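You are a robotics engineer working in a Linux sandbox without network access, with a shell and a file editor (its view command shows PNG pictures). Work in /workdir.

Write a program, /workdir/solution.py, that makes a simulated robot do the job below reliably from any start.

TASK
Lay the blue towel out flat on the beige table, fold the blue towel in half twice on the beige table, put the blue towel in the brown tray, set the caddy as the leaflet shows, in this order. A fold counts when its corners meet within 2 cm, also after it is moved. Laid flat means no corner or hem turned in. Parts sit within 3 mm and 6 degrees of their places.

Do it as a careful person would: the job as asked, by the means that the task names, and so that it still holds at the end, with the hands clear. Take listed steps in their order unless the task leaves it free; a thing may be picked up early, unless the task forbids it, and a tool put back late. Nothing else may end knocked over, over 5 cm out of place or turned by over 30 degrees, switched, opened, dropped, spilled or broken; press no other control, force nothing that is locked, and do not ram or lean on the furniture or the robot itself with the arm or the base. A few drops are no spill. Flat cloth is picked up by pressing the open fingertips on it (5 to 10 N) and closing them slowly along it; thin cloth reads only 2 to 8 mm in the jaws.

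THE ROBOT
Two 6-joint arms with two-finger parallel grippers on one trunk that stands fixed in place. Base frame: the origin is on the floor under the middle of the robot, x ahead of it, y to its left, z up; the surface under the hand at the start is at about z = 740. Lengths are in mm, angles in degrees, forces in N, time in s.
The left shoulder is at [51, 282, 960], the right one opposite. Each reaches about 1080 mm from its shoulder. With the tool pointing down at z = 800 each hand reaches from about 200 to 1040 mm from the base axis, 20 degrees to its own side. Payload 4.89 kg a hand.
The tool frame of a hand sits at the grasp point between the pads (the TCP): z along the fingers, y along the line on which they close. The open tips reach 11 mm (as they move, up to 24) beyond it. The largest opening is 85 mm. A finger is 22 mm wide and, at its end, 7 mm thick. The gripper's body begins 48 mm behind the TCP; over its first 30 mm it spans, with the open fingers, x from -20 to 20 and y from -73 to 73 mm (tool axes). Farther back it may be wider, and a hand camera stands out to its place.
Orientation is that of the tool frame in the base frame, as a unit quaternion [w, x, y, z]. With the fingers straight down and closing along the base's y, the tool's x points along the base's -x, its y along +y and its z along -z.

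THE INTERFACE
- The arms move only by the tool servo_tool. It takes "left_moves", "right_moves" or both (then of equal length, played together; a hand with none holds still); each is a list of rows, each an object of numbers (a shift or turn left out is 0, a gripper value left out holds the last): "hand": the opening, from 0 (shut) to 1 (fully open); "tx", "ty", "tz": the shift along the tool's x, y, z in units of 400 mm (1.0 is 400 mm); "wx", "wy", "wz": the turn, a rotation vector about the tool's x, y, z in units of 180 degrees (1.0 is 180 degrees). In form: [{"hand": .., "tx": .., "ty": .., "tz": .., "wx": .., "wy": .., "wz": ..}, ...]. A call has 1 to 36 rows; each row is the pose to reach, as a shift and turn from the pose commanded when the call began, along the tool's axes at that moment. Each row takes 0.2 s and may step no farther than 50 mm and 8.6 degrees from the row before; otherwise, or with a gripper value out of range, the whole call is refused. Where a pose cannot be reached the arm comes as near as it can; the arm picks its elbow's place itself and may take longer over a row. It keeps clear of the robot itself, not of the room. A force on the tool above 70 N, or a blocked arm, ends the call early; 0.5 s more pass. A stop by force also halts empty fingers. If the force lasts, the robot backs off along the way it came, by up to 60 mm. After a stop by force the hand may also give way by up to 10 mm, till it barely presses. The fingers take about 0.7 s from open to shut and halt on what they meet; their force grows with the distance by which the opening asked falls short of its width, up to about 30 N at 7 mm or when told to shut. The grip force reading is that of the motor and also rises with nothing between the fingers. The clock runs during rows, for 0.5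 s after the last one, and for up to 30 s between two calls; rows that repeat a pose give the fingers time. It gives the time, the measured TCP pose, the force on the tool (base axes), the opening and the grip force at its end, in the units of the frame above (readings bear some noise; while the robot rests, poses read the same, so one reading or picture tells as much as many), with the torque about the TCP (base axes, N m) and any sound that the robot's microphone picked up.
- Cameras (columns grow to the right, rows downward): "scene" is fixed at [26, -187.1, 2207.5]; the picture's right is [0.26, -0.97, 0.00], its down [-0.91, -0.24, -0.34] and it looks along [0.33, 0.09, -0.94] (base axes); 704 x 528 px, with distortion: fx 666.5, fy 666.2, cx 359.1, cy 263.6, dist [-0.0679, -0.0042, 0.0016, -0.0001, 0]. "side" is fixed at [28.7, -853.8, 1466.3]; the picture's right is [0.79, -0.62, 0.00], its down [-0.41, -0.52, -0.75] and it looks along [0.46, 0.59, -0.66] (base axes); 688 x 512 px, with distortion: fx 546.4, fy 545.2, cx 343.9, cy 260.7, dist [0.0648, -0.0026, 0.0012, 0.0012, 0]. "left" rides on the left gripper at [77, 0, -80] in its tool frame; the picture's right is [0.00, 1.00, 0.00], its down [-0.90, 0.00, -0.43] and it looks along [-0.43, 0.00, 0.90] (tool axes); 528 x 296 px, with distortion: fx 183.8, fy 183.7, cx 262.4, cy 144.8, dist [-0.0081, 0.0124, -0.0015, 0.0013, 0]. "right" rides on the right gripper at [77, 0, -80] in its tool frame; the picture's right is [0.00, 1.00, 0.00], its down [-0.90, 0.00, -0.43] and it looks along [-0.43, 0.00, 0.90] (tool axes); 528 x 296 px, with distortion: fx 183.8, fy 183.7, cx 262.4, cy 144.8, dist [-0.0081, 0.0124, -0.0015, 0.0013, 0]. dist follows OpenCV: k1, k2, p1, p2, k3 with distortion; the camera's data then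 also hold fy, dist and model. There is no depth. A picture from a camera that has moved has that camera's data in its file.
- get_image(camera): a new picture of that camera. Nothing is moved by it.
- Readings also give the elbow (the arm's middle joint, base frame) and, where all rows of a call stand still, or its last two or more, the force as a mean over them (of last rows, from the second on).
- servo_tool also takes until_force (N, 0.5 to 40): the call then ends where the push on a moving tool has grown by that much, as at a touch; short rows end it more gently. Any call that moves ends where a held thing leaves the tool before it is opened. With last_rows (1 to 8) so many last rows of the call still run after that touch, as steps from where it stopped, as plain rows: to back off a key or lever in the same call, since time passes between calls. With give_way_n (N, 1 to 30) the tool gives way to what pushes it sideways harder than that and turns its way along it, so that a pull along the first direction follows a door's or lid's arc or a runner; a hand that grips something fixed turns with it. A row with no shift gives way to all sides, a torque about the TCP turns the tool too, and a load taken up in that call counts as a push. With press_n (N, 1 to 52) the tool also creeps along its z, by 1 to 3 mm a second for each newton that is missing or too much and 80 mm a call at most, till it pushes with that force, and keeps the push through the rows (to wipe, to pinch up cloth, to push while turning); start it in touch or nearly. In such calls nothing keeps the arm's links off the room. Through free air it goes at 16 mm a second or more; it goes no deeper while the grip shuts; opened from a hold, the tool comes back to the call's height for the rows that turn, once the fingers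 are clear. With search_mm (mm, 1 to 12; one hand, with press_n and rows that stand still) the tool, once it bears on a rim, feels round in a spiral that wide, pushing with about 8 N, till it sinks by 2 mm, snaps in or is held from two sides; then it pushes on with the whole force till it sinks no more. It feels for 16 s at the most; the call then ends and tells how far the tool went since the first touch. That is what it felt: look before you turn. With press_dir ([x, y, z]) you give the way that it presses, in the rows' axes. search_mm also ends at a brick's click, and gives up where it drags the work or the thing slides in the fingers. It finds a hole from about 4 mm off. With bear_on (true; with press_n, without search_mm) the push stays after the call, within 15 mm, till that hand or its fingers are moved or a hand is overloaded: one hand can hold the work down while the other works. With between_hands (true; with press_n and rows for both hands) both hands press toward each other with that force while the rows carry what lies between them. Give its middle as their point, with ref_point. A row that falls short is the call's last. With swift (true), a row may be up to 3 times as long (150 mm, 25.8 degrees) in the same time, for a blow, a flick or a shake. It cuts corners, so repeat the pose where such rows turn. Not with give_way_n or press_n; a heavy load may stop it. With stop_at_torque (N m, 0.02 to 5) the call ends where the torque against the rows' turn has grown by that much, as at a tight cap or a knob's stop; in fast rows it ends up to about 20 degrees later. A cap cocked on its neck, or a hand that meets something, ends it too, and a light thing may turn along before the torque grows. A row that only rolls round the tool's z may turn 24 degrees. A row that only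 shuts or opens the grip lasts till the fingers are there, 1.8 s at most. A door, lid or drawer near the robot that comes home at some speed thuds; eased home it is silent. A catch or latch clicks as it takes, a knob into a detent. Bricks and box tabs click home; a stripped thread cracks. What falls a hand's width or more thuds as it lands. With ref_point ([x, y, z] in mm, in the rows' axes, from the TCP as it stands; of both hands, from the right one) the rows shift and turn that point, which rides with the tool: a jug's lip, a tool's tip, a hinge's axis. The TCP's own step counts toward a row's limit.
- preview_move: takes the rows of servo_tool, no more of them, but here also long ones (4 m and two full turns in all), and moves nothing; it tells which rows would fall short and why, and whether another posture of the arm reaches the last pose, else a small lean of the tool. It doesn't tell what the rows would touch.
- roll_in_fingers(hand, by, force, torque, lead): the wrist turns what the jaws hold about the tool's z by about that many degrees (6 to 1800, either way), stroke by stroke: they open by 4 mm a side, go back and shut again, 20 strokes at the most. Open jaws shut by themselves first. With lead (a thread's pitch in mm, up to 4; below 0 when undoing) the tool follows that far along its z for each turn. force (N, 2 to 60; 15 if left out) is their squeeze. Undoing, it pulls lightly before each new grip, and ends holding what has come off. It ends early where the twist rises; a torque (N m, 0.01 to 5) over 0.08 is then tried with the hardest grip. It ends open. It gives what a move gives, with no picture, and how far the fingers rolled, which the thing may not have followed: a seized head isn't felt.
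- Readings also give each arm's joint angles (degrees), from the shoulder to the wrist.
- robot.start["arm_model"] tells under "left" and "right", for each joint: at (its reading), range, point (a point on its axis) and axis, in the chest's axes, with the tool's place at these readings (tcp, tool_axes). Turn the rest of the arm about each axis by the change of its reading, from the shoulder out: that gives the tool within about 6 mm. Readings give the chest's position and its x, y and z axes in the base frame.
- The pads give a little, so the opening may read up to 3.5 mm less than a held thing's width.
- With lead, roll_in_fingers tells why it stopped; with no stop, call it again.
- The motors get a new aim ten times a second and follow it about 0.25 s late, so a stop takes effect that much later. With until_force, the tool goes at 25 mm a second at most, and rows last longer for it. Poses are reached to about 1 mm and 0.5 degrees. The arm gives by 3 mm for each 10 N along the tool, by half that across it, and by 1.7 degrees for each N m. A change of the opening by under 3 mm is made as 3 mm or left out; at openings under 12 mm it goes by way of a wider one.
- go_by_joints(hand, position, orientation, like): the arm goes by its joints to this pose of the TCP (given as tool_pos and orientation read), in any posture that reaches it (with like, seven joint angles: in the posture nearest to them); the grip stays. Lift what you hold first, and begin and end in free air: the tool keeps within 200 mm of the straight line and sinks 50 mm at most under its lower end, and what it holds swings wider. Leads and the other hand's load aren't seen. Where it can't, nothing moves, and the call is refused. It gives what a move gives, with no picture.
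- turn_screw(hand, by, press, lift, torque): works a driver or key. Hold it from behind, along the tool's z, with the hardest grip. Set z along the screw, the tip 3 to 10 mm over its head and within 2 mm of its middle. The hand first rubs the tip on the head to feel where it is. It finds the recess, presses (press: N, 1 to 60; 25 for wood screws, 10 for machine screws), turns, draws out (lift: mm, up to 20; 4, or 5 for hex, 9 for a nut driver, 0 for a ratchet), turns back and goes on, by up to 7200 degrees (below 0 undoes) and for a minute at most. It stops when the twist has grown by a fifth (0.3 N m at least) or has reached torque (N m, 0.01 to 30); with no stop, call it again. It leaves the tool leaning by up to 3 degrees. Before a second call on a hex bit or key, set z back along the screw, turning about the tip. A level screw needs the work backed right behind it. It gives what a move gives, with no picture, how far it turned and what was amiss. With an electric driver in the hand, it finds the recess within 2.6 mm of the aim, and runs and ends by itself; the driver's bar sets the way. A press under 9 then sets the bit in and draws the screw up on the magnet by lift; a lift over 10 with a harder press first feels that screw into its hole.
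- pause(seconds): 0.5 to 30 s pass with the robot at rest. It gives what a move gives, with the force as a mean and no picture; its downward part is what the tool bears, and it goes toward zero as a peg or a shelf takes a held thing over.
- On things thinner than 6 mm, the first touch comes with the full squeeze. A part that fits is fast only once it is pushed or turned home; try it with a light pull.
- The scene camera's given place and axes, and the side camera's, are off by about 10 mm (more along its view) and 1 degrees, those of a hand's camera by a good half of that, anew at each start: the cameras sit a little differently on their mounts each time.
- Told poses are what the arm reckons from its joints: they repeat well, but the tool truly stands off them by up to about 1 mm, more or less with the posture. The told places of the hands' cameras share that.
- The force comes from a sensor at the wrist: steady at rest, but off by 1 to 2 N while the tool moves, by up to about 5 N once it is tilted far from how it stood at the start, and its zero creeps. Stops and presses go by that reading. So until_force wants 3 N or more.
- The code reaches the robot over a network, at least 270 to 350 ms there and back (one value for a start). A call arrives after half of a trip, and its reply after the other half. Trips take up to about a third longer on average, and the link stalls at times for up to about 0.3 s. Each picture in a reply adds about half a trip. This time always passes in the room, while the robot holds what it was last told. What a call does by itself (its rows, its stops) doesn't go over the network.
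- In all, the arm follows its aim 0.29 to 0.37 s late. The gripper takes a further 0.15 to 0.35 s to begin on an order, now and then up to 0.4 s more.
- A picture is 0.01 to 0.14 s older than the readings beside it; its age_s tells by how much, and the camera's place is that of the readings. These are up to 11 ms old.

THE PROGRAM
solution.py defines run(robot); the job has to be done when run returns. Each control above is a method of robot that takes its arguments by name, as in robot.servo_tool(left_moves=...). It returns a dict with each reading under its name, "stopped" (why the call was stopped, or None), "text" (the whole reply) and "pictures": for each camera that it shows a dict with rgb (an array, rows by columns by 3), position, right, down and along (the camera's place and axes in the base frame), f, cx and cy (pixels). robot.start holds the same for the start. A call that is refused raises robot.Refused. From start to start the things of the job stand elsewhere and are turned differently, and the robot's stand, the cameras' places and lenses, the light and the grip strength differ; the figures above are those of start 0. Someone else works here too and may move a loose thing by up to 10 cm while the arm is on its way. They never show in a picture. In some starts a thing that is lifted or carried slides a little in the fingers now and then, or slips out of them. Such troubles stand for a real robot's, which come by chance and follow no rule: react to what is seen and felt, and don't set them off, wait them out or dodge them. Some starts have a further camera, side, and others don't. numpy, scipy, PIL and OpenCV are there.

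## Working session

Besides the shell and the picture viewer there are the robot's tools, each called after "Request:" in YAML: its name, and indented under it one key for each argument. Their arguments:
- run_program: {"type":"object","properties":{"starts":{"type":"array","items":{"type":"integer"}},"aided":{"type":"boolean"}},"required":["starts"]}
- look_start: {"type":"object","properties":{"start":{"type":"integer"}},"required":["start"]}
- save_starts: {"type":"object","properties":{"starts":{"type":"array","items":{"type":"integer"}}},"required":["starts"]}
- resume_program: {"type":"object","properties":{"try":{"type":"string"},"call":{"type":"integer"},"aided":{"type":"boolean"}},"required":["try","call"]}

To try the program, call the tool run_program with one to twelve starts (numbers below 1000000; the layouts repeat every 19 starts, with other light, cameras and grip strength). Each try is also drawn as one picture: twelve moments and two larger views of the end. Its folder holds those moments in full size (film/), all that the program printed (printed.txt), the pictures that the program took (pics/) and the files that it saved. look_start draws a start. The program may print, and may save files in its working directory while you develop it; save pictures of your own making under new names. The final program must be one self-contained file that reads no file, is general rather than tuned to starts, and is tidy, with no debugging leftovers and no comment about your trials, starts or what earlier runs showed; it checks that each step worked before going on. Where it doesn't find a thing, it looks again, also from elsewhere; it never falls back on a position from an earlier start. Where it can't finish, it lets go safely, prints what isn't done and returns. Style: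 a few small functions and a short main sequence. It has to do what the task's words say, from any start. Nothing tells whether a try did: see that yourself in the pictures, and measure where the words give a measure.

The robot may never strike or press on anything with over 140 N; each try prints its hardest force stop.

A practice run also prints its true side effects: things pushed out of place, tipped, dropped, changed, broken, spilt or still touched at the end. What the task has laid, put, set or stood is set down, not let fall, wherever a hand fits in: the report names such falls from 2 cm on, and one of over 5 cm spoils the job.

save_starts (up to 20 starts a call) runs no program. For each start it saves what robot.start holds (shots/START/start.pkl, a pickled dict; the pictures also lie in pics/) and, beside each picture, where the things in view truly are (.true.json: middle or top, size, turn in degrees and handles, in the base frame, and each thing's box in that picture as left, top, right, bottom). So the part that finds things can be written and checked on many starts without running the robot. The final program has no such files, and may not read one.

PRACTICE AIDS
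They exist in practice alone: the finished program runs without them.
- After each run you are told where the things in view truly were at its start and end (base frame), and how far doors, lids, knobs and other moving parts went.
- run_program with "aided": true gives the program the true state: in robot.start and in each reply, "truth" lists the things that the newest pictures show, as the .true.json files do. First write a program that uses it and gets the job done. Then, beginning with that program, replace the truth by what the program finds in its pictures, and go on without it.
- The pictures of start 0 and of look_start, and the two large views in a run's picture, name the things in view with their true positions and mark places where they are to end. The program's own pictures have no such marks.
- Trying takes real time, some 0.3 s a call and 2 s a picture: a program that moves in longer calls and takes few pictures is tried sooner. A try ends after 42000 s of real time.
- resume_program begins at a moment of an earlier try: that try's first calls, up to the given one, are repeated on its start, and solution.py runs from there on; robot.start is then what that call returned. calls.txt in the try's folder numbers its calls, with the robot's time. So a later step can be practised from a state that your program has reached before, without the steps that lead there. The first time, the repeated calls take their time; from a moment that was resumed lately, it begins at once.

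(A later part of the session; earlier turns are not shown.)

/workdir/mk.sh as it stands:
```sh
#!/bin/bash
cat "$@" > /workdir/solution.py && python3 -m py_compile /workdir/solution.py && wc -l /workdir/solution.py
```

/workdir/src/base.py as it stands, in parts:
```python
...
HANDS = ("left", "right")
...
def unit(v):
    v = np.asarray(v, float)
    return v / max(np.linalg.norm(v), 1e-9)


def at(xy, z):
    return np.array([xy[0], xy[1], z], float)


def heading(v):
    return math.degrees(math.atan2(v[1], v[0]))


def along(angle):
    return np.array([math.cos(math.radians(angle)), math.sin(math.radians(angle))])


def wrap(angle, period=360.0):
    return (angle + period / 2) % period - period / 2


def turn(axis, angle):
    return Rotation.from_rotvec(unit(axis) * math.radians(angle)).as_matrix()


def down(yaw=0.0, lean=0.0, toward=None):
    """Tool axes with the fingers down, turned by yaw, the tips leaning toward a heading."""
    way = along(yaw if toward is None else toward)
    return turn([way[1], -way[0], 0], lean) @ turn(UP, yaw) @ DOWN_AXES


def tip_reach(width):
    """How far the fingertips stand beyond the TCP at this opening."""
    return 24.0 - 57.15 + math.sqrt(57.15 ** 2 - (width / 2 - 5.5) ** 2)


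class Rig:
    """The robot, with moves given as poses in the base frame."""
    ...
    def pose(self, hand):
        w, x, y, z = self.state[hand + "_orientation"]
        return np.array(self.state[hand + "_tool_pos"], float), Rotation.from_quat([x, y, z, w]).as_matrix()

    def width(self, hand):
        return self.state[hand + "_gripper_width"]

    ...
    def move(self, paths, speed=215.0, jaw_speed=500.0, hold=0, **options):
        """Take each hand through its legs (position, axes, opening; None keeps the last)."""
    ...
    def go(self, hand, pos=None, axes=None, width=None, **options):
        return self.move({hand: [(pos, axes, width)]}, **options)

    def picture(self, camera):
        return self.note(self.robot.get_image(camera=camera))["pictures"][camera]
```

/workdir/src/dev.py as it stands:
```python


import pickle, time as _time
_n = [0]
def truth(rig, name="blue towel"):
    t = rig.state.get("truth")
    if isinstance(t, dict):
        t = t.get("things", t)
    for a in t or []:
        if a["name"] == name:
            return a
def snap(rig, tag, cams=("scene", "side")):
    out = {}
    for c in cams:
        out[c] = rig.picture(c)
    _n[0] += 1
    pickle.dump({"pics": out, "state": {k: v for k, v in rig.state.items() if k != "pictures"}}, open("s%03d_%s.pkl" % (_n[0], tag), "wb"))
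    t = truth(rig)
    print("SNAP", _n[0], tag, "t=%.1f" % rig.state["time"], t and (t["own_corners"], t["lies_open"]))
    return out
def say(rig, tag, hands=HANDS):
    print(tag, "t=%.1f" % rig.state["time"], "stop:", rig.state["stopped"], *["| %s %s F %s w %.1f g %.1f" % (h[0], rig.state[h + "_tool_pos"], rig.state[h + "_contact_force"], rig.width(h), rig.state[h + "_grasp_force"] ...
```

View /workdir/v/a.png

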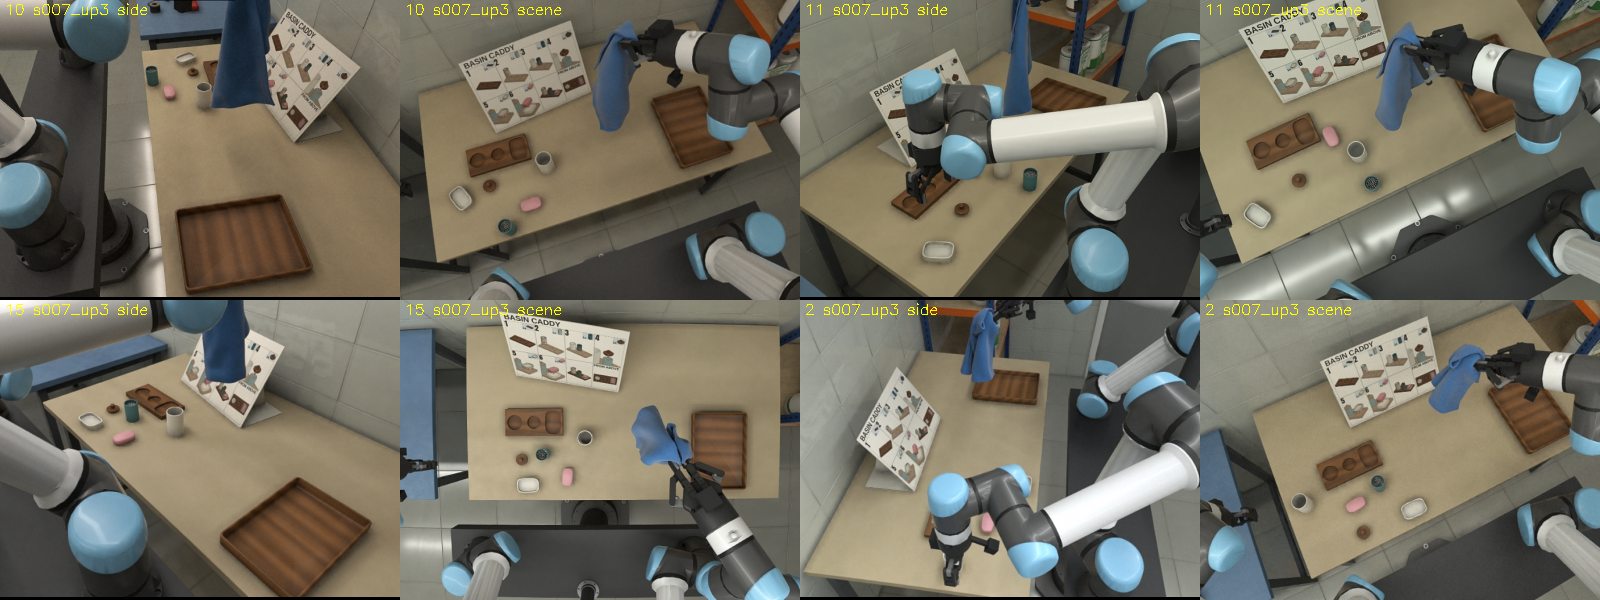

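```bash
cd /workdir; cat > kin.py <<'EOF'
import numpy as np, pickle, math
exec(open('/workdir/src/base.py').read())
S0=pickle.load(open('/workdir/shots/0/start.pkl','rb'))
class Arm:
    def __init__(s,hand,start=S0):
        m=start['arm_model'][hand]; keep=[0,1,3,4,5,6]
        s.at=np.array(m['at'])[keep]; s.rng=np.array(m['range'])[keep]
        ch=np.array(start['chest position'])
        s.pt=np.array(m['point'])[keep]+ch; s.ax=np.array([unit(a) for a in np.array(m['axis'])[keep]])
        s.tcp=np.array(m['tcp'])+ch; s.R=Rotation.from_matrix(np.array(m['tool_axes']).T).as_matrix()
    def fk(s,q):
        R=np.eye(3); t=np.zeros(3); P=[];A=[]
        for p,a,d in zip(s.pt,s.ax,q-s.at):
            P.append(R@p+t);A.append(R@a)
            r=turn(a,d); t=t+R@(p-r@p); R=R@r
        return R@s.tcp+t,R@s.R,np.array(P),np.array(A)
    def ik(s,q,pos,axes,n=30):
        q=q.copy()
        for _ in range(n):
            p,R,P,A=s.fk(q)
            e=np.r_[(pos-p)/300,Rotation.from_matrix(axes@R.T).as_rotvec()]
            if np.linalg.norm(e)<1e-3: break
            J=np.r_[np.cross(A,p-P).T/300,A.T]
            dq=np.degrees(J.T@np.linalg.solve(J@J.T+1e-3*np.eye(6),e))
            q=np.clip(q+dq/max(1,np.abs(dq).max()/15),s.rng[:,0],s.rng[:,1])
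        return q,np.linalg.norm(e)*300
    def path(s,q,pos,axes,n=8):
        p0,R0,_,_=s.fk(q); rv=Rotation.from_matrix(R0.T@axes).as_rotvec(); worst=0
        for k in range(1,n+1):
            q,e=s.ik(q,p0+(pos-p0)*k/n,R0@Rotation.from_rotvec(rv*k/n).as_matrix()); worst=max(worst,e)
        return q,worst
TABLES=[(628,-150),(928,-50),(628,-200),(778,-200),(678,300),(878,-100),(828,-50),(578,-300),(678,-100),(728,-50),(928,-150),(628,50)]
BASE={'left':np.array([60,420.]),'right':np.array([60,-420.])}
EOF
cat > t.py <<'EOF'
from kin import *
np.set_printoptions(precision=0,suppress=True,linewidth=200)
for T in TABLES:
    P=np.array(T)+(-170,-80); P[0]=max(P[0],470)
    print(T,P)
    for h in HANDS:
        a=Arm(h); side=1 if h=='left' else -1
        d=P-BASE[h]; yaw=heading(d)
        r=np.linalg.norm(d); extra=np.clip((700-r)/300,0,1)*35
        yaw-=side*extra
        q,e=a.path(a.at,at(P,1000),down(yaw,20))
        q1,e1=a.path(q,at(P,1400),down(yaw,70))
        q2,e2=a.path(q1,at(P-along(yaw)*150,920),down(yaw,90))
        q3,e3=a.path(q2,at(P,920),down(yaw,90))
        print('   ',h[0],int(yaw),'hi',q1,int(e1),'back',q2,int(e2),'in',q3,int(e3))
EOF
python3 t.py
```

```text
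(628, -150) [ 470 -230]
    l -57 hi [ 43.  13.  74. 157.  77.  -5.] 0 back [ 37.  54. 125. 269.  69.   0.] 0 in [ 43.  58. 100. 248.  75.   0.] 0
    r 53 hi [-28. -32. 103.  94.  22. -66.] 0 back [ -73.    4.  154.   68.   37. -175.] 26 in [ -31.   10.  146.   67.   -5. -175.] 23
(928, -50) [ 758 -130]
    l -38 hi [ 27.  32.  47. 149.  79.  -4.] 0 back [ 23.  57. 105. 252.  74.   0.] 0 in [ 26.  67.  75. 232.  78.   0.] 0
    r 22 hi [  8.  11.  77. 158.  76.  -5.] 0 back [  1.  54. 127. 271.  68.  -0.] 0 in [  7.  58. 102. 250.  75.  -0.] 0
(628, -200) [ 470 -280]
    l -59 hi [ 46.  20.  66. 155.  78.  -5.] 0 back [ 41.  54. 118. 262.  71.   0.] 0 in [ 46.  61.  91. 242.  76.   0.] 0
    r 49 hi [-38. -33. 100.  74.  20. -83.] 0 back [ -82.    5.  153.   68.   42. -175.] 26 in [ -41.    8.  149.   70.    1. -175.] 21
(778, -200) [ 608 -280]
    l -51 hi [ 40.  32.  47. 149.  79.  -4.] 0 back [ 36.  57. 105. 252.  74.   0.] 0 in [ 40.  67.  75. 232.  78.   0.] 0
    r 30 hi [-18. -15. 102. 148.  46. -21.] 0 back [-54.  68. 149. 273.   6.  -2.] 179 in [-20.  54. 131. 273.  40.  -0.] 67
(678, 300) [508 220]
    l -48 hi [-21. -27. 106. 123.  28. -42.] 0 back [ -66.    2.  156.   68.   24. -175.] 26 in [ -24.   12.  143.   65.  -18. -175.] 25
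    r 55 hi [ 41.  15.  72. 157.  77.  -5.] 0 back [ 35.  54. 123. 267.  70.  -0.] 0 in [ 41.  59.  97. 246.  76.  -0.] 0
(878, -100) [ 708 -180]
    l -42 hi [ 31.  31.  49. 150.  79.  -4.] 0 back [ 27.  57. 106. 252.  74.   0.] 0 in [ 31.  66.  76. 233.  78.   0.] 0
    r 21 hi [  3.   2.  87. 158.  73.  -6.] 0 back [ -8.  55. 137. 273.  61.  -0.] 63 in [  2.  55. 113. 258.  71.  -0.] 0
(828, -50) [ 658 -130]
    l -42 hi [ 29.  20.  66. 155.  78.  -5.] 0 back [ 24.  54. 118. 262.  71.   0.] 0 in [ 29.  61.  91. 242.  76.   0.] 0
    r 30 hi [  6.  -2.  91. 158.  67.  -9.] 0 back [ -9.  57. 141. 273.  51.  -0.] 99 in [  5.  54. 117. 262.  65.  -0.] 0
(578, -300) [ 470 -380]
    l -62 hi [ 51.  34.  44. 148.  79.  -4.] 0 back [ 48.  57. 103. 250.  75.   0.] 0 in [ 51.  68.  73. 230.  78.   0.] 0
    r 39 hi [ -55.  -32.   94.   49.   21. -103.] 0 back [ -98.    6.  152.   68.   47. -175.] 26 in [ -59.    8.  149.   67.    9. -175.] 25
(678, -100) [ 508 -180]
    l -53 hi [ 38.  10.  78. 158.  76.  -5.] 0 back [ 31.  54. 128. 272.  68.   0.] 0 in [ 38.  57. 103. 250.  75.   0.] 0
    r 50 hi [-14. -24. 105. 132.  32. -35.] 0 back [ -57.    2.  156.   68.   18. -175.] 25 in [ -16.   13.  141.   64.  -23. -175.] 26
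(728, -50) [ 558 -130]
    l -47 hi [ 33.   9.  79. 158.  76.  -5.] 0 back [ 25.  54. 129. 273.  67.   0.] 0 in [ 32.  57. 104. 251.  74.   0.] 0
    r 44 hi [ -1. -14. 101. 149.  48. -19.] 0 back [-34.  67. 149. 273.  11.  -1.] 181 in [ -3.  54. 130. 273.  43.  -0.] 47
(928, -150) [ 758 -230]
    l -42 hi [ 32.  48.  21. 138.  80.  -4.] 0 back [ 29.  60.  93. 243.  76.   0.] 0 in [ 32.  73.  58. 222.  79.   0.] 0
    r 15 hi [ -0.   7.  82. 158.  75.  -5.] 0 back [ -9.  54. 132. 273.  66.  -0.] 20 in [ -1.  56. 108. 254.  74.  -0.] 0
(628, 50) [470 -30]
    l -58 hi [ 21.  -9.  98. 154.  55. -14.] 0 back [ -5.  64. 148. 273.  27.  -0.] 164 in [ 20.  54. 125. 269.  51.   0.] 9
    r 59 hi [ 11. -15. 102. 148.  46. -21.] 0 back [-24.  68. 149. 273.   6.  -2.] 179 in [  9.  54. 131. 273.  40.  -0.] 67
```

```bash
cd /workdir; cat > src/view.py <<'EOF'


class View:
    """A picture with its camera, to go between pixels and the base frame."""

    def __init__(self, picture):
        self.rgb = picture["rgb"]
        self.origin = np.array(picture["position"], float)
        self.axes = Rotation.from_matrix(np.array([picture[k] for k in ("right", "down", "along")]).T).as_matrix()
        self.lens = np.array([[picture["f"], 0, picture["cx"]], [0, picture.get("fy", picture["f"]), picture["cy"]], [0, 0, 1.0]])
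        self.dist = np.array(picture.get("dist", np.zeros(5)), float)

    def pixels(self, points):
        q = (np.asarray(points, float) - self.origin) @ self.axes
        depth = np.maximum(q[..., 2], 1e-3)
        x, y = np.clip(q[..., 0] / depth, -1.8, 1.8), np.clip(q[..., 1] / depth, -1.8, 1.8)
        k1, k2, p1, p2, k3 = self.dist
        r2 = x * x + y * y
        radial = 1 + r2 * (k1 + r2 * (k2 + r2 * k3))
        u = x * radial + 2 * p1 * x * y + p2 * (r2 + 2 * x * x)
        v = y * radial + p1 * (r2 + 2 * y * y) + 2 * p2 * x * y
        return np.stack([u, v], -1) * np.diag(self.lens)[:2] + self.lens[:2, 2]

    def rays(self, pixels):
        """Directions of these pixels in the camera's own axes."""
        flat = cv2.undistortPoints(np.asarray(pixels, float).reshape(-1, 1, 2), self.lens, self.dist)[:, 0]
        return np.c_[flat, np.ones(len(flat))]

    def on_level(self, pixels, z):
        rays = self.rays(pixels) @ self.axes.T
        return self.origin + rays * ((z - self.origin[2]) / rays[:, 2:])

    def plan(self, centre, half, z, step=1.0, image=None):
        xs = np.arange(-half, half + step / 2, step)
        X, Y = np.meshgrid(centre[0] - xs, centre[1] - xs, indexing="ij")
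        px = self.pixels(np.stack([X, Y, np.full_like(X, z)], -1)).astype(np.float32)
        return cv2.remap(self.rgb if image is None else image, px[..., 0], px[..., 1], cv2.INTER_LINEAR)


def blueness(rgb):
    r, g, b = np.moveaxis(rgb.astype(np.float32) + 4, -1, 0)
    return (b - r) / (b + r)
EOF
cat > exp/common.py <<'EOF'


BASE = {"left": np.array([60, 420.]), "right": np.array([60, -420.])}
import sys
sys.stdout = open("log.txt", "w", buffering=1)

def pose_for(hand, p, z):
    d = np.asarray(p[:2]) - BASE[hand]
    for lean in range(0, 91, 5):
        r = np.linalg.norm(d) - 242 * math.sin(math.radians(lean))
        r = math.sqrt(max(r * r - 127 ** 2, 0)) - 100 * math.cos(math.radians(lean))
        h = z + 242 * math.cos(math.radians(lean)) - 100 * math.sin(math.radians(lean)) - 960
        if math.hypot(r, h) < 790:
            break
    return lean, heading(d)

def oriented(hand, p, z, yaw, least=0):
    lean, toward = pose_for(hand, p, z)
    return down(yaw, max(lean, least), toward)

def overview(rig, hand, c, tag, z=1020):
    yaw = heading(np.asarray(c[:2]) - BASE[hand]) * 0.5
    p = np.asarray(c[:2]) - along(yaw) * 30
    rig.go(hand, at(p, z), oriented(hand, p, z, yaw), 85, hold=1)
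    return View(snap(rig, tag, (hand,))[hand])

def inward(view, c, radius=45):
    m = blueness(view.plan(c, radius, c[2])) > 0.12
    i, j = np.nonzero(m)
    d = np.c_[radius - i, radius - j]
    d = d[np.linalg.norm(d, axis=1) < radius]
    return unit(d.mean(0))

def pinch(rig, hand, p, closing, width, tag, press=7):
    toward = heading(np.asarray(p[:2]) - BASE[hand])
    yaw = toward + wrap(closing - 90 - toward, 180)
    R = down(yaw)
    rig.move({hand: [(at(p, 860), R, width), (at(p, 785), R, width)]})
    rig.go(hand, at(p, 750), speed=50, until_force=4)
    say(rig, "touch", [hand])
    snap(rig, tag + "touch", (hand,))
    rig.go(hand, None, None, 0, jaw_speed=30, press_n=press, hold=2)
    say(rig, "shut", [hand])
    snap(rig, tag + "shut", (hand,))
    return yaw
EOF
cat > exp/e3.py <<'EOF'


def run(robot):
    t0 = _time.time()
    rig = Rig(robot)
    T = np.array(truth(rig, "beige table")["top"][:2])
    seed = int(rig.state["left_tool_pos"][0] * 10)
    hand = "right" if T[1] < 0 else "left"
    other = "left" if hand == "right" else "right"
    rig.go(other, at(BASE[other] * (1, 1.3) + (380, 0), 1100), down(0))
    k = 2
    for n in range(3):
        view = overview(rig, hand, truth(rig)["centre"], "top")
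        c = np.array(truth(rig)["own_corners"][k])
        d = inward(view, c)
        variant = (seed + n) % 3
        print("VARIANT", variant, "corner", k)
        if variant == 0:
            yaw = pinch(rig, hand, c[:2] + d * 33, heading(d) + 90, 40, "v0")
        elif variant == 1:
            yaw = pinch(rig, hand, c[:2] + d * 24, heading(d) + 90, 75, "v1")
        else:
            yaw = pinch(rig, hand, c[:2] + d * 18, heading(d), 55, "v2")
        p = rig.pose(hand)[0]
        rig.go(hand, at(p, 900), speed=150)
        say(rig, "up", [hand])
        snap(rig, "up", (hand,))
        if rig.width(hand) < 0.8:
            continue
        a, b = T + (-290, 0), T + (30, -210)
        if n % 2 == 0:
            a, b = b, a
        mid = T + (-150, -100)
        rig.move({hand: [(at(mid, 1100), oriented(hand, mid, 1100, yaw)), (at(a, 1280), oriented(hand, a, 1280, yaw))]}, hold=5)
        say(rig, "high", [hand])
        snap(rig, "high", ("scene", "side"))
        end = a + unit(b - a) * 420
        rig.move({hand: [(at(a, 1200), oriented(hand, a, 1200, yaw)), (at(end, 790), oriented(hand, end, 790, yaw))]}, speed=150)
        rig.go(hand, None, None, 60, hold=2)
        rig.go(hand, at(end, 950))
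        k = (k + 2) % 4
    overview(rig, hand, truth(rig)["centre"], "top")
    print(_time.time() - t0)
EOF
./mk.sh src/base.py src/view.py src/dev.py exp/common.py exp/e3.py
```

```text
282 /workdir/solution.py
```

Request:
run_program:
  starts: [2,3,4,5,10,18]
  aided: true

```text
start 2: the program ran to its end; ended at 127 s after 48 calls; force stops 0; side effects: none; picture: runs/005_start2/film.png
truly, at the start (base frame, mm): blue towel middle [470.0, -170.0, 760.0], its own corners [[411.0, -188.0, 743.0], [537.0, -235.0, 744.0], [552.0, -14.0, 744.0], [353.0, -191.0, 755.0]], 30% lying open; beige table top [628.0, -200.0, 740.0], turned -90.0 degrees; brown tray top [468.0, -580.0, 745.0], turned -90.0 degrees; tooth mug middle [517.0, 373.0, 784.0], turned -138.0 degrees; bud jar middle [463.0, 97.0, 775.0], turned 116.0 degrees; jar lid middle [332.0, 220.0, 754.0], turned 31.0 degrees; guest soap dish middle [326.0, 21.0, 751.0], turned -2.0 degrees; pink guest soap middle [435.0, 204.0, 752.0], turned -176.0 degrees; basin caddy middle [588.0, 165.0, 749.0], turned -90.0 degrees; towel tray middle [468.0, -580.0, 757.0], turned -90.0 degrees; leaflet middle [832.0, -107.0, 873.0], turned -89.0 degrees
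truly, at the end (base frame, mm): blue towel middle [489.0, -333.0, 749.0], its own corners [[627.0, -431.0, 743.0], [593.0, -392.0, 743.0], [283.0, -164.0, 759.0], [510.0, -228.0, 743.0]], 51% lying open; beige table top [628.0, -200.0, 740.0], turned -90.0 degrees; brown tray top [467.0, -591.0, 745.0], turned -92.0 degrees; tooth mug middle [517.0, 373.0, 784.0], turned -138.0 degrees; bud jar middle [463.0, 97.0, 775.0], turned 116.0 degrees; jar lid middle [332.0, 220.0, 754.0], turned 31.0 degrees; guest soap dish middle [326.0, 21.0, 751.0], turned -2.0 degrees; pink guest soap middle [435.0, 204.0, 752.0], turned -176.0 degrees; towel tray middle [467.0, -591.0, 757.0], turned -92.0 degrees

start 3: the program ran to its end; ended at 112 s after 48 calls; force stops 0; side effects: none; picture: runs/005_start3/film.png
truly, at the start (base frame, mm): blue towel middle [665.0, -229.0, 761.0], its own corners [[612.0, -257.0, 743.0], [730.0, -254.0, 743.0], [680.0, -64.0, 744.0], [565.0, -289.0, 768.0]], 28% lying open; beige table top [778.0, -200.0, 740.0], turned -90.0 degrees; brown tray top [618.0, -580.0, 745.0], turned -90.0 degrees; tooth mug middle [625.0, 18.0, 784.0], turned -13.0 degrees; bud jar middle [624.0, 214.0, 775.0], turned 88.0 degrees; jar lid middle [434.0, 284.0, 754.0], turned 33.0 degrees; guest soap dish middle [522.0, 97.0, 751.0], turned 150.0 degrees; pink guest soap middle [563.0, 371.0, 752.0], turned 179.0 degrees; basin caddy middle [738.0, 165.0, 749.0], turned -90.0 degrees; towel tray middle [618.0, -580.0, 757.0], turned -90.0 degrees
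truly, at the end (base frame, mm): blue towel middle [632.0, -272.0, 751.0], its own corners [[830.0, -276.0, 755.0], [828.0, -371.0, 749.0], [443.0, -143.0, 768.0], [535.0, -209.0, 743.0]], 47% lying open; beige table top [778.0, -200.0, 740.0], turned -90.0 degrees; brown tray top [618.0, -580.0, 745.0], turned -90.0 degrees; tooth mug middle [625.0, 18.0, 784.0], turned -13.0 degrees; bud jar middle [624.0, 214.0, 775.0], turned 88.0 degrees; jar lid middle [434.0, 284.0, 754.0], turned 33.0 degrees; guest soap dish middle [522.0, 97.0, 751.0], turned 150.0 degrees; pink guest soap middle [563.0, 371.0, 752.0], turned 179.0 degrees; towel tray middle [618.0, -580.0, 757.0], turned -90.0 degrees

start 4: the program ran to its end; ended at 119 s after 48 calls; force stops 0; side effects: none; picture: runs/005_start4/film.png
truly, at the start (base frame, mm): blue towel middle [581.0, 264.0, 761.0], its own corners [[536.0, 234.0, 743.0], [657.0, 224.0, 743.0], [618.0, 438.0, 744.0], [477.0, 231.0, 759.0]], 30% lying open; beige table top [678.0, 300.0, 740.0], turned -90.0 degrees; brown tray top [518.0, -80.0, 745.0], turned -90.0 degrees; tooth mug middle [533.0, 773.0, 784.0], turned 172.0 degrees; bud jar middle [510.0, 664.0, 775.0], turned -164.0 degrees; jar lid middle [407.0, 509.0, 754.0], turned -88.0 degrees; guest soap dish middle [388.0, 605.0, 751.0], turned -89.0 degrees; pink guest soap middle [431.0, 784.0, 752.0], turned 49.0 degrees; towel tray middle [518.0, -80.0, 757.0], turned -90.0 degrees
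truly, at the end (base frame, mm): blue towel middle [547.0, 180.0, 751.0], its own corners [[703.0, -6.0, 743.0], [652.0, 163.0, 746.0], [342.0, 339.0, 751.0], [416.0, 304.0, 743.0]], 45% lying open; beige table top [678.0, 300.0, 740.0], turned -90.0 degrees; brown tray top [518.0, -80.0, 745.0], turned -90.0 degrees; tooth mug middle [533.0, 773.0, 784.0], turned 172.0 degrees; bud jar middle [510.0, 664.0, 775.0], turned -164.0 degrees; jar lid middle [407.0, 509.0, 754.0], turned -88.0 degrees; guest soap dish middle [388.0, 605.0, 751.0], turned -89.0 degrees; pink guest soap middle [431.0, 784.0, 752.0], turned 49.0 degrees; pack of kitchen rolls middle [725.0, -612.0, 1060.0], turned -89.0 degrees; towel tray middle [518.0, -80.0, 757.0], turned -90.0 degrees

start 5: the program ran to its end; ended at 91 s after 42 calls; force stops 0; side effects: none; picture: runs/005_start5/film.png
truly, at the start (base frame, mm): blue towel middle [747.0, -122.0, 761.0], its own corners [[688.0, -149.0, 743.0], [821.0, -169.0, 743.0], [768.0, 47.0, 744.0], [667.0, -187.0, 762.0]], 30% lying open; beige table top [878.0, -100.0, 740.0], turned -90.0 degrees; brown tray top [718.0, -480.0, 745.0], turned -90.0 degrees; tooth mug middle [646.0, 451.0, 784.0], turned -36.0 degrees; bud jar middle [802.0, 433.0, 775.0], turned -83.0 degrees; jar lid middle [621.0, 244.0, 754.0], turned 17.0 degrees; guest soap dish middle [680.0, 83.0, 751.0], turned 149.0 degrees; pink guest soap middle [732.0, 226.0, 752.0], turned -6.0 degrees; basin caddy middle [838.0, 265.0, 749.0], turned -90.0 degrees
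truly, at the end (base frame, mm): blue towel middle [693.0, -160.0, 750.0], its own corners [[575.0, -25.0, 750.0], [600.0, -72.0, 743.0], [856.0, -356.0, 743.0], [798.0, -166.0, 743.0]], 48% lying open; beige table top [878.0, -100.0, 740.0], turned -90.0 degrees; brown tray top [718.0, -480.0, 745.0], turned -90.0 degrees; tooth mug middle [646.0, 451.0, 784.0], turned -36.0 degrees; bud jar middle [802.0, 433.0, 775.0], turned -83.0 degrees; jar lid middle [621.0, 244.0, 754.0], turned 17.0 degrees; guest soap dish middle [680.0, 83.0, 751.0], turned 149.0 degrees; pink guest soap middle [732.0, 226.0, 752.0], turned -6.0 degrees; towel tray middle [718.0, -480.0, 757.0], turned -90.0 degrees

start 10: the program ran to its end; ended at 92 s after 42 calls; force stops 0; side effects: none; picture: runs/005_start10/film.png
truly, at the start (base frame, mm): blue towel middle [538.0, -129.0, 763.0], its own corners [[468.0, -106.0, 743.0], [558.0, -212.0, 743.0], [668.0, -65.0, 743.0], [437.0, -50.0, 751.0]], 25% lying open; beige table top [678.0, -100.0, 740.0], turned -90.0 degrees; brown tray top [518.0, -480.0, 745.0], turned -90.0 degrees; tooth mug middle [534.0, 100.0, 784.0], turned 86.0 degrees; bud jar middle [352.0, 281.0, 775.0], turned 167.0 degrees; jar lid middle [527.0, 320.0, 754.0], turned -74.0 degrees; guest soap dish middle [511.0, 427.0, 751.0], turned -64.0 degrees; pink guest soap middle [411.0, 189.0, 752.0], turned -180.0 degrees; basin caddy middle [638.0, 265.0, 749.0], turned -90.0 degrees; leaflet middle [862.0, 64.0, 873.0], turned -81.0 degrees
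truly, at the end (base frame, mm): blue towel middle [502.0, -214.0, 751.0], its own corners [[723.0, -341.0, 743.0], [640.0, -297.0, 743.0], [321.0, -180.0, 684.0], [442.0, -149.0, 743.0]], 39% lying open; beige table top [678.0, -100.0, 740.0], turned -90.0 degrees; brown tray top [518.0, -480.0, 745.0], turned -90.0 degrees; tooth mug middle [534.0, 100.0, 784.0], turned 86.0 degrees; bud jar middle [352.0, 281.0, 775.0], turned 167.0 degrees; jar lid middle [527.0, 320.0, 754.0], turned -74.0 degrees; guest soap dish middle [511.0, 427.0, 751.0], turned -64.0 degrees; pink guest soap middle [411.0, 189.0, 752.0], turned -180.0 degrees; towel tray middle [518.0, -480.0, 757.0], turned -90.0 degrees

start 18: the program ran to its end; ended at 116 s after 48 calls; force stops 0; side effects: gt tray was pushed out of place; picture: runs/005_start18/film.png
truly, at the start (base frame, mm): blue towel middle [504.0, 22.0, 761.0], its own corners [[444.0, 12.0, 743.0], [552.0, -61.0, 743.0], [575.0, 168.0, 744.0], [406.0, -4.0, 756.0]], 30% lying open; beige table top [628.0, 50.0, 740.0], turned -90.0 degrees; brown tray top [468.0, -330.0, 745.0], turned -90.0 degrees; tooth mug middle [462.0, 420.0, 784.0], turned -44.0 degrees; bud jar middle [324.0, 329.0, 775.0], turned -124.0 degrees; jar lid middle [395.0, 539.0, 754.0], turned 143.0 degrees; guest soap dish middle [470.0, 238.0, 751.0], turned 109.0 degrees; pink guest soap middle [351.0, 443.0, 752.0], turned -129.0 degrees; basin caddy middle [588.0, 415.0, 749.0], turned -90.0 degrees; leaflet middle [808.0, 148.0, 873.0], turned -91.0 degrees
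truly, at the end (base frame, mm): blue towel middle [454.0, -15.0, 753.0], its own corners [[688.0, -129.0, 743.0], [588.0, -77.0, 743.0], [299.0, 87.0, 743.0], [330.0, -23.0, 746.0]], 42% lying open; beige table top [628.0, 50.0, 740.0], turned -90.0 degrees; brown tray top [572.0, -310.0, 745.0], turned -54.0 degrees; tooth mug middle [462.0, 420.0, 784.0], turned -44.0 degrees; bud jar middle [324.0, 329.0, 775.0], turned -124.0 degrees; jar lid middle [395.0, 539.0, 754.0], turned 143.0 degrees; guest soap dish middle [470.0, 238.0, 751.0], turned 109.0 degrees; pink guest soap middle [351.0, 443.0, 752.0], turned -129.0 degrees; pack of kitchen rolls middle [675.0, -862.0, 1060.0], turned -89.0 degrees; towel tray middle [572.0, -310.0, 757.0], turned -54.0 degrees; leaflet middle [808.0, 148.0, 873.0], turned -91.0 degrees
```

```bash
cd /workdir; for d in runs/005*; do echo $d; grep -E "^(VARIANT|touch|shut|up|high)|^[0-9]" $d/log.txt | sed -E 's/stop: stopped in row[^|]*/S /; s/stop: None//' | cut -c1-110; done; python3 show.py '005*' left,right top 4 400
```

```text
runs/005_start10
VARIANT 0 corner 2
touch t=9.2 S | r [651.7, -93.9, 770.0] F [0.0, 0.4, 2.3] w 40.0 g 0.2
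shut t=14.6  | r [652.4, -93.3, 770.1] F [1.0, -0.6, 7.9] w 13.3 g 22.2
up t=17.1  | r [651.7, -94.0, 899.0] F [0.1, -0.4, -1.1] w 10.4 g 21.7
high t=22.3  | r [708.2, -308.4, 1280.7] F [-0.1, 0.3, -1.6] w 10.7 g 21.9
VARIANT 1 corner 0
touch t=41.1 S | r [652.1, -303.1, 755.0] F [0.5, 0.5, 0.4] w 75.5 g 0.2
shut t=53.0  | r [652.4, -303.9, 764.5] F [-1.9, -1.5, 7.2] w 7.0 g 10.9
up t=55.5  | r [651.9, -303.4, 899.8] F [-0.2, 0.4, -1.6] w 7.0 g 11.1
high t=60.4  | r [389.7, -98.4, 1279.8] F [0.0, 0.3, -1.2] w 7.0 g 10.8
VARIANT 2 corner 2
touch t=80.2 S | r [324.8, -165.6, 766.9] F [0.0, 0.1, 2.3] w 55.5 g 0.3
shut t=85.0  | r [325.7, -164.9, 770.0] F [1.4, -0.9, 6.9] w 0.0 g 18.0
up t=87.4  | r [325.3, -166.1, 900.4] F [0.4, 0.2, -0.8] w 0.0 g 18.1
313.95151710510254
runs/005_start18
VARIANT 0 corner 2
touch t=13.6 S | l [568.8, 135.2, 766.4] F [-1.0, 0.1, 3.1] w 40.9 g 0.2
shut t=23.4  | l [568.6, 135.5, 767.6] F [-0.8, 0.0, 7.2] w 6.7 g 11.7
up t=25.9  | l [567.9, 134.7, 900.0] F [-0.2, -0.2, -1.1] w 6.4 g 11.0
high t=31.2  | l [658.4, -160.5, 1279.4] F [-1.2, 0.0, -0.7] w 6.4 g 9.8
VARIANT 1 corner 0
touch t=50.4 S | l [620.4, -246.4, 759.3] F [-0.2, -0.2, 2.1] w 75.3 g 0.2
shut t=62.5  | l [619.8, -247.3, 768.9] F [-2.1, -0.9, 7.3] w 8.1 g 28.7
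up t=65.6  | l [619.2, -247.1, 898.0] F [-0.3, -0.1, -3.9] w 8.1 g 28.6
high t=70.9  | l [339.4, 51.6, 1278.4] F [-0.6, -0.3, -4.8] w 8.1 g 29.1
VARIANT 2 corner 2
touch t=89.5 S | l [360.4, 94.2, 766.5] F [-0.6, 0.6, 2.4] w 55.7 g 0.1
shut t=94.7  | l [360.3, 94.4, 770.4] F [-0.4, -1.6, 5.7] w 9.5 g 28.8
up t=97.2  | l [360.3, 93.2, 899.0] F [-0.6, -1.1, -1.1] w 9.5 g 28.1
high t=102.5  | l [658.2, -159.5, 1279.3] F [-1.8, 0.5, -0.9] w 9.2 g 27.0
428.61360573768616
runs/005_start2
VARIANT 0 corner 2
touch t=11.0 S | r [538.8, -44.0, 766.7] F [-0.3, 0.0, 2.1] w 39.6 g 0.1
shut t=20.4  | r [539.7, -43.7, 767.7] F [-1.1, -1.0, 7.2] w 7.1 g 8.5
up t=23.0  | r [538.4, -44.3, 899.9] F [0.2, 0.0, -0.6] w 6.9 g 8.0
high t=28.6  | r [658.0, -409.2, 1280.8] F [0.0, 0.0, -1.1] w 6.9 g 7.1
VARIANT 1 corner 0
touch t=49.5 S | r [582.9, -454.2, 759.0] F [0.5, 1.0, 2.5] w 76.4 g 0.3
shut t=66.1  | r [583.1, -454.3, 772.4] F [1.3, 0.5, 7.3] w 9.7 g 29.8
up t=68.7  | r [582.3, -454.9, 899.5] F [0.4, -0.1, -0.6] w 9.2 g 28.7
high t=73.9  | r [339.0, -202.2, 1281.0] F [0.3, -0.2, -1.3] w 9.2 g 28.6
VARIANT 2 corner 2
touch t=94.2 S | r [344.1, -210.7, 765.8] F [0.3, 0.0, 2.7] w 55.2 g 1.2
shut t=105.0  | r [344.9, -210.7, 769.2] F [1.8, -0.1, 7.7] w 6.4 g 4.6
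up t=107.7  | r [345.1, -211.1, 899.9] F [0.3, -0.6, -1.4] w 3.9 g 33.0
high t=113.0  | r [659.2, -409.7, 1279.1] F [0.0, 0.2, -1.3] w 3.9 g 32.8
523.3948700428009
runs/005_start3
VARIANT 2 corner 2
touch t=10.1 S | r [685.5, -81.4, 763.4] F [-0.5, -0.2, 2.9] w 55.6 g 0.5
shut t=20.8  | r [686.6, -81.4, 767.4] F [0.2, -1.4, 6.9] w 6.0 g 6.7
up t=23.3  | r [684.8, -81.6, 898.5] F [1.0, -0.1, -0.3] w 5.6 g 4.2
high t=28.9  | r [807.1, -409.4, 1280.3] F [-0.4, 0.0, -1.3] w 5.6 g 4.1
VARIANT 0 corner 0
touch t=46.6 S | r [672.4, -322.9, 775.9] F [-0.2, 0.0, 2.6] w 40.4 g 0.2
shut t=56.3  | r [672.2, -324.2, 775.3] F [0.9, -2.0, 7.4] w 5.6 g 6.5
up t=58.9  | r [671.1, -323.6, 898.3] F [-0.1, 0.1, -1.3] w 2.8 g 40.8
high t=63.6  | r [487.2, -200.4, 1279.8] F [-0.3, -0.7, -0.4] w 2.8 g 40.4
VARIANT 1 corner 2
touch t=81.4 S | r [650.6, -288.2, 766.2] F [-0.3, -0.2, 3.2] w 75.2 g 1.4
shut t=91.0  | r [650.7, -288.4, 775.7] F [-0.5, -1.7, 7.1] w 6.4 g 19.3
up t=93.5  | r [650.2, -289.3, 899.0] F [0.1, -0.4, -1.1] w 3.6 g 41.0
high t=98.4  | r [807.1, -409.0, 1280.6] F [-0.1, -0.3, -1.2] w 3.6 g 40.7
402.8381812572479
runs/005_start4
VARIANT 2 corner 2
touch t=14.2 S | l [616.6, 419.5, 763.6] F [-0.3, 1.7, 3.6] w 55.2 g 0.2
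shut t=23.1  | l [616.7, 419.2, 767.7] F [-0.9, -0.6, 7.6] w 6.8 g 2.9
up t=25.6  | l [616.3, 419.5, 900.4] F [0.0, 0.1, 0.0] w 6.8 g 2.7
high t=31.2  | l [709.7, 89.8, 1279.2] F [0.5, 0.1, -1.0] w 4.0 g 25.0
VARIANT 0 corner 0
touch t=48.6 S | l [656.1, 107.3, 771.8] F [0.2, 0.5, 3.5] w 40.5 g 0.1
shut t=58.4  | l [656.3, 106.3, 773.8] F [-0.7, 0.2, 7.2] w 7.9 g 9.8
up t=60.9  | l [655.6, 106.6, 899.8] F [-0.1, 0.4, -0.3] w 7.3 g 7.7
high t=66.1  | l [390.1, 298.6, 1281.8] F [0.4, 0.3, -0.6] w 7.3 g 7.8
VARIANT 1 corner 2
touch t=84.8 S | l [444.7, 274.2, 760.0] F [0.4, 1.2, 3.1] w 75.7 g 0.6
shut t=96.8  | l [444.0, 274.6, 769.1] F [-1.0, 0.4, 6.4] w 7.7 g 7.1
up t=99.3  | l [443.3, 273.8, 899.4] F [0.2, 0.3, -0.5] w 6.8 g 5.0
high t=104.5  | l [708.2, 89.4, 1279.8] F [0.5, -0.3, -0.4] w 6.8 g 4.8
433.5412127971649
runs/005_start5
VARIANT 1 corner 2
touch t=11.7 S | r [775.4, 24.5, 754.1] F [0.4, -0.2, 1.1] w 75.1 g 0.3
shut t=14.2 S | r [775.5, 24.7, 757.7] F [0.3, 0.7, 1.9] w 62.9 g 0.7
up t=16.8  | r [775.4, 24.6, 899.5] F [0.3, 0.1, -0.1] w 0.0 g 35.6
VARIANT 2 corner 2
touch t=26.6 S | r [772.7, 40.3, 763.7] F [-0.5, -0.2, 2.5] w 55.5 g 0.7
shut t=32.5  | r [772.4, 40.1, 767.3] F [1.5, 0.7, 6.6] w 3.3 g 28.3
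up t=35.0  | r [772.9, 40.8, 898.7] F [0.4, 0.0, 0.0] w 2.2 g 45.0
high t=40.4  | r [589.1, -102.0, 1279.9] F [0.5, 0.2, -0.5] w 2.2 g 44.5
VARIANT 0 corner 0
touch t=59.4 S | r [601.2, -121.3, 771.5] F [-0.5, 0.4, 3.2] w 40.3 g 0.4
shut t=68.6  | r [601.1, -121.6, 772.4] F [0.3, 1.0, 7.2] w 8.5 g 14.2
up t=71.1  | r [601.3, -122.0, 899.0] F [0.4, -0.2, -0.7] w 8.1 g 11.8
high t=76.3  | r [909.2, -311.3, 1279.0] F [-0.3, 2.6, 1.6] w 7.8 g 9.9
306.34985399246216
```

View /workdir/v/a.png

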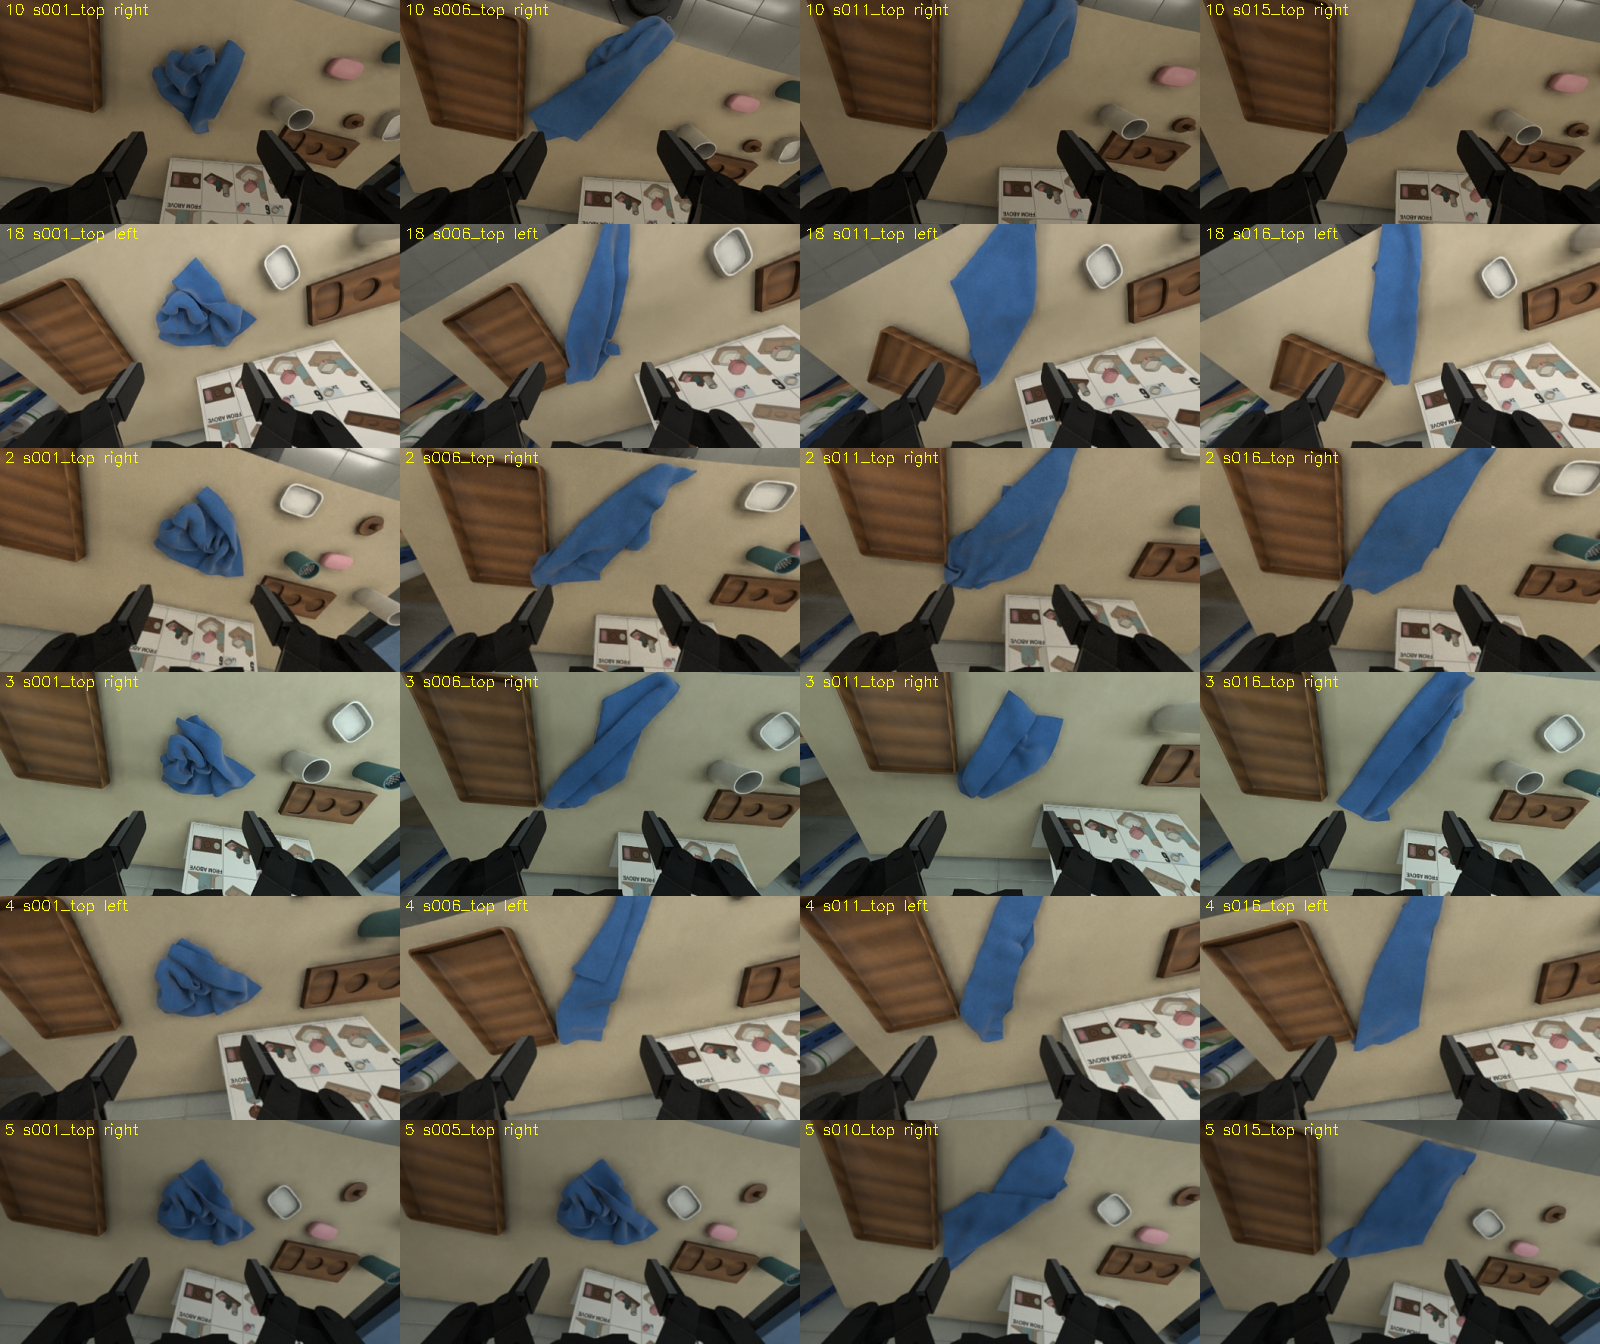

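```bash
cd /workdir
cat > t.py <<'EOF'
import glob,pickle
exec(open('src/base.py').read()); exec(open('src/view.py').read())
D=np.zeros((4,4))
for f in sorted(glob.glob('runs/00[45]*/s0*.pkl')):
    d=pickle.load(open(f,'rb'))
    t=[a for a in d['state']['truth'] if a['name']=='blue towel']
    if not t: continue
    t=t[0]; c=np.array(t['own_corners'])
    D=np.maximum(D,np.linalg.norm(c[:,None]-c[None],axis=2))
    if 'top' in f:
        v=View(list(d['pics'].values())[0])
        m=blueness(v.plan(t['centre'],300,750))>0.12
        print(f[5:-4],m.sum(),t['lies_open'],int(m.sum()/t['lies_open']))
print(D.round())
EOF
python3 t.py
```

```text
005_start10/s001_top 31869 0.25 127476
005_start10/s006_top 48147 0.41 117431
005_start10/s011_top 44915 0.4 112287
005_start10/s015_top 45548 0.39 116789
005_start18/s001_top 36485 0.3 121616
005_start18/s006_top 45438 0.41 110824
005_start18/s011_top 56940 0.49 116204
005_start18/s016_top 46160 0.42 109904
005_start2/s001_top 36410 0.3 121366
005_start2/s006_top 51852 0.43 120586
005_start2/s011_top 59637 0.51 116935
005_start2/s016_top 60586 0.51 118796
005_start3/s001_top 33320 0.28 118999
005_start3/s006_top 44222 0.37 119518
005_start3/s011_top 39806 0.32 124393
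005_start3/s016_top 55499 0.47 118082
005_start4/s001_top 36403 0.3 121343
005_start4/s006_top 44724 0.39 114676
005_start4/s011_top 40954 0.36 113761
005_start4/s016_top 51810 0.45 115133
005_start5/s001_top 34507 0.3 115023
005_start5/s005_top 35950 0.31 115967
005_start5/s010_top 50810 0.44 115477
005_start5/s015_top 54384 0.48 113300
[[  0. 262. 516. 422.]
 [262.   0. 448. 422.]
 [516. 448.   0. 268.]
 [422. 422. 268.   0.]]
```

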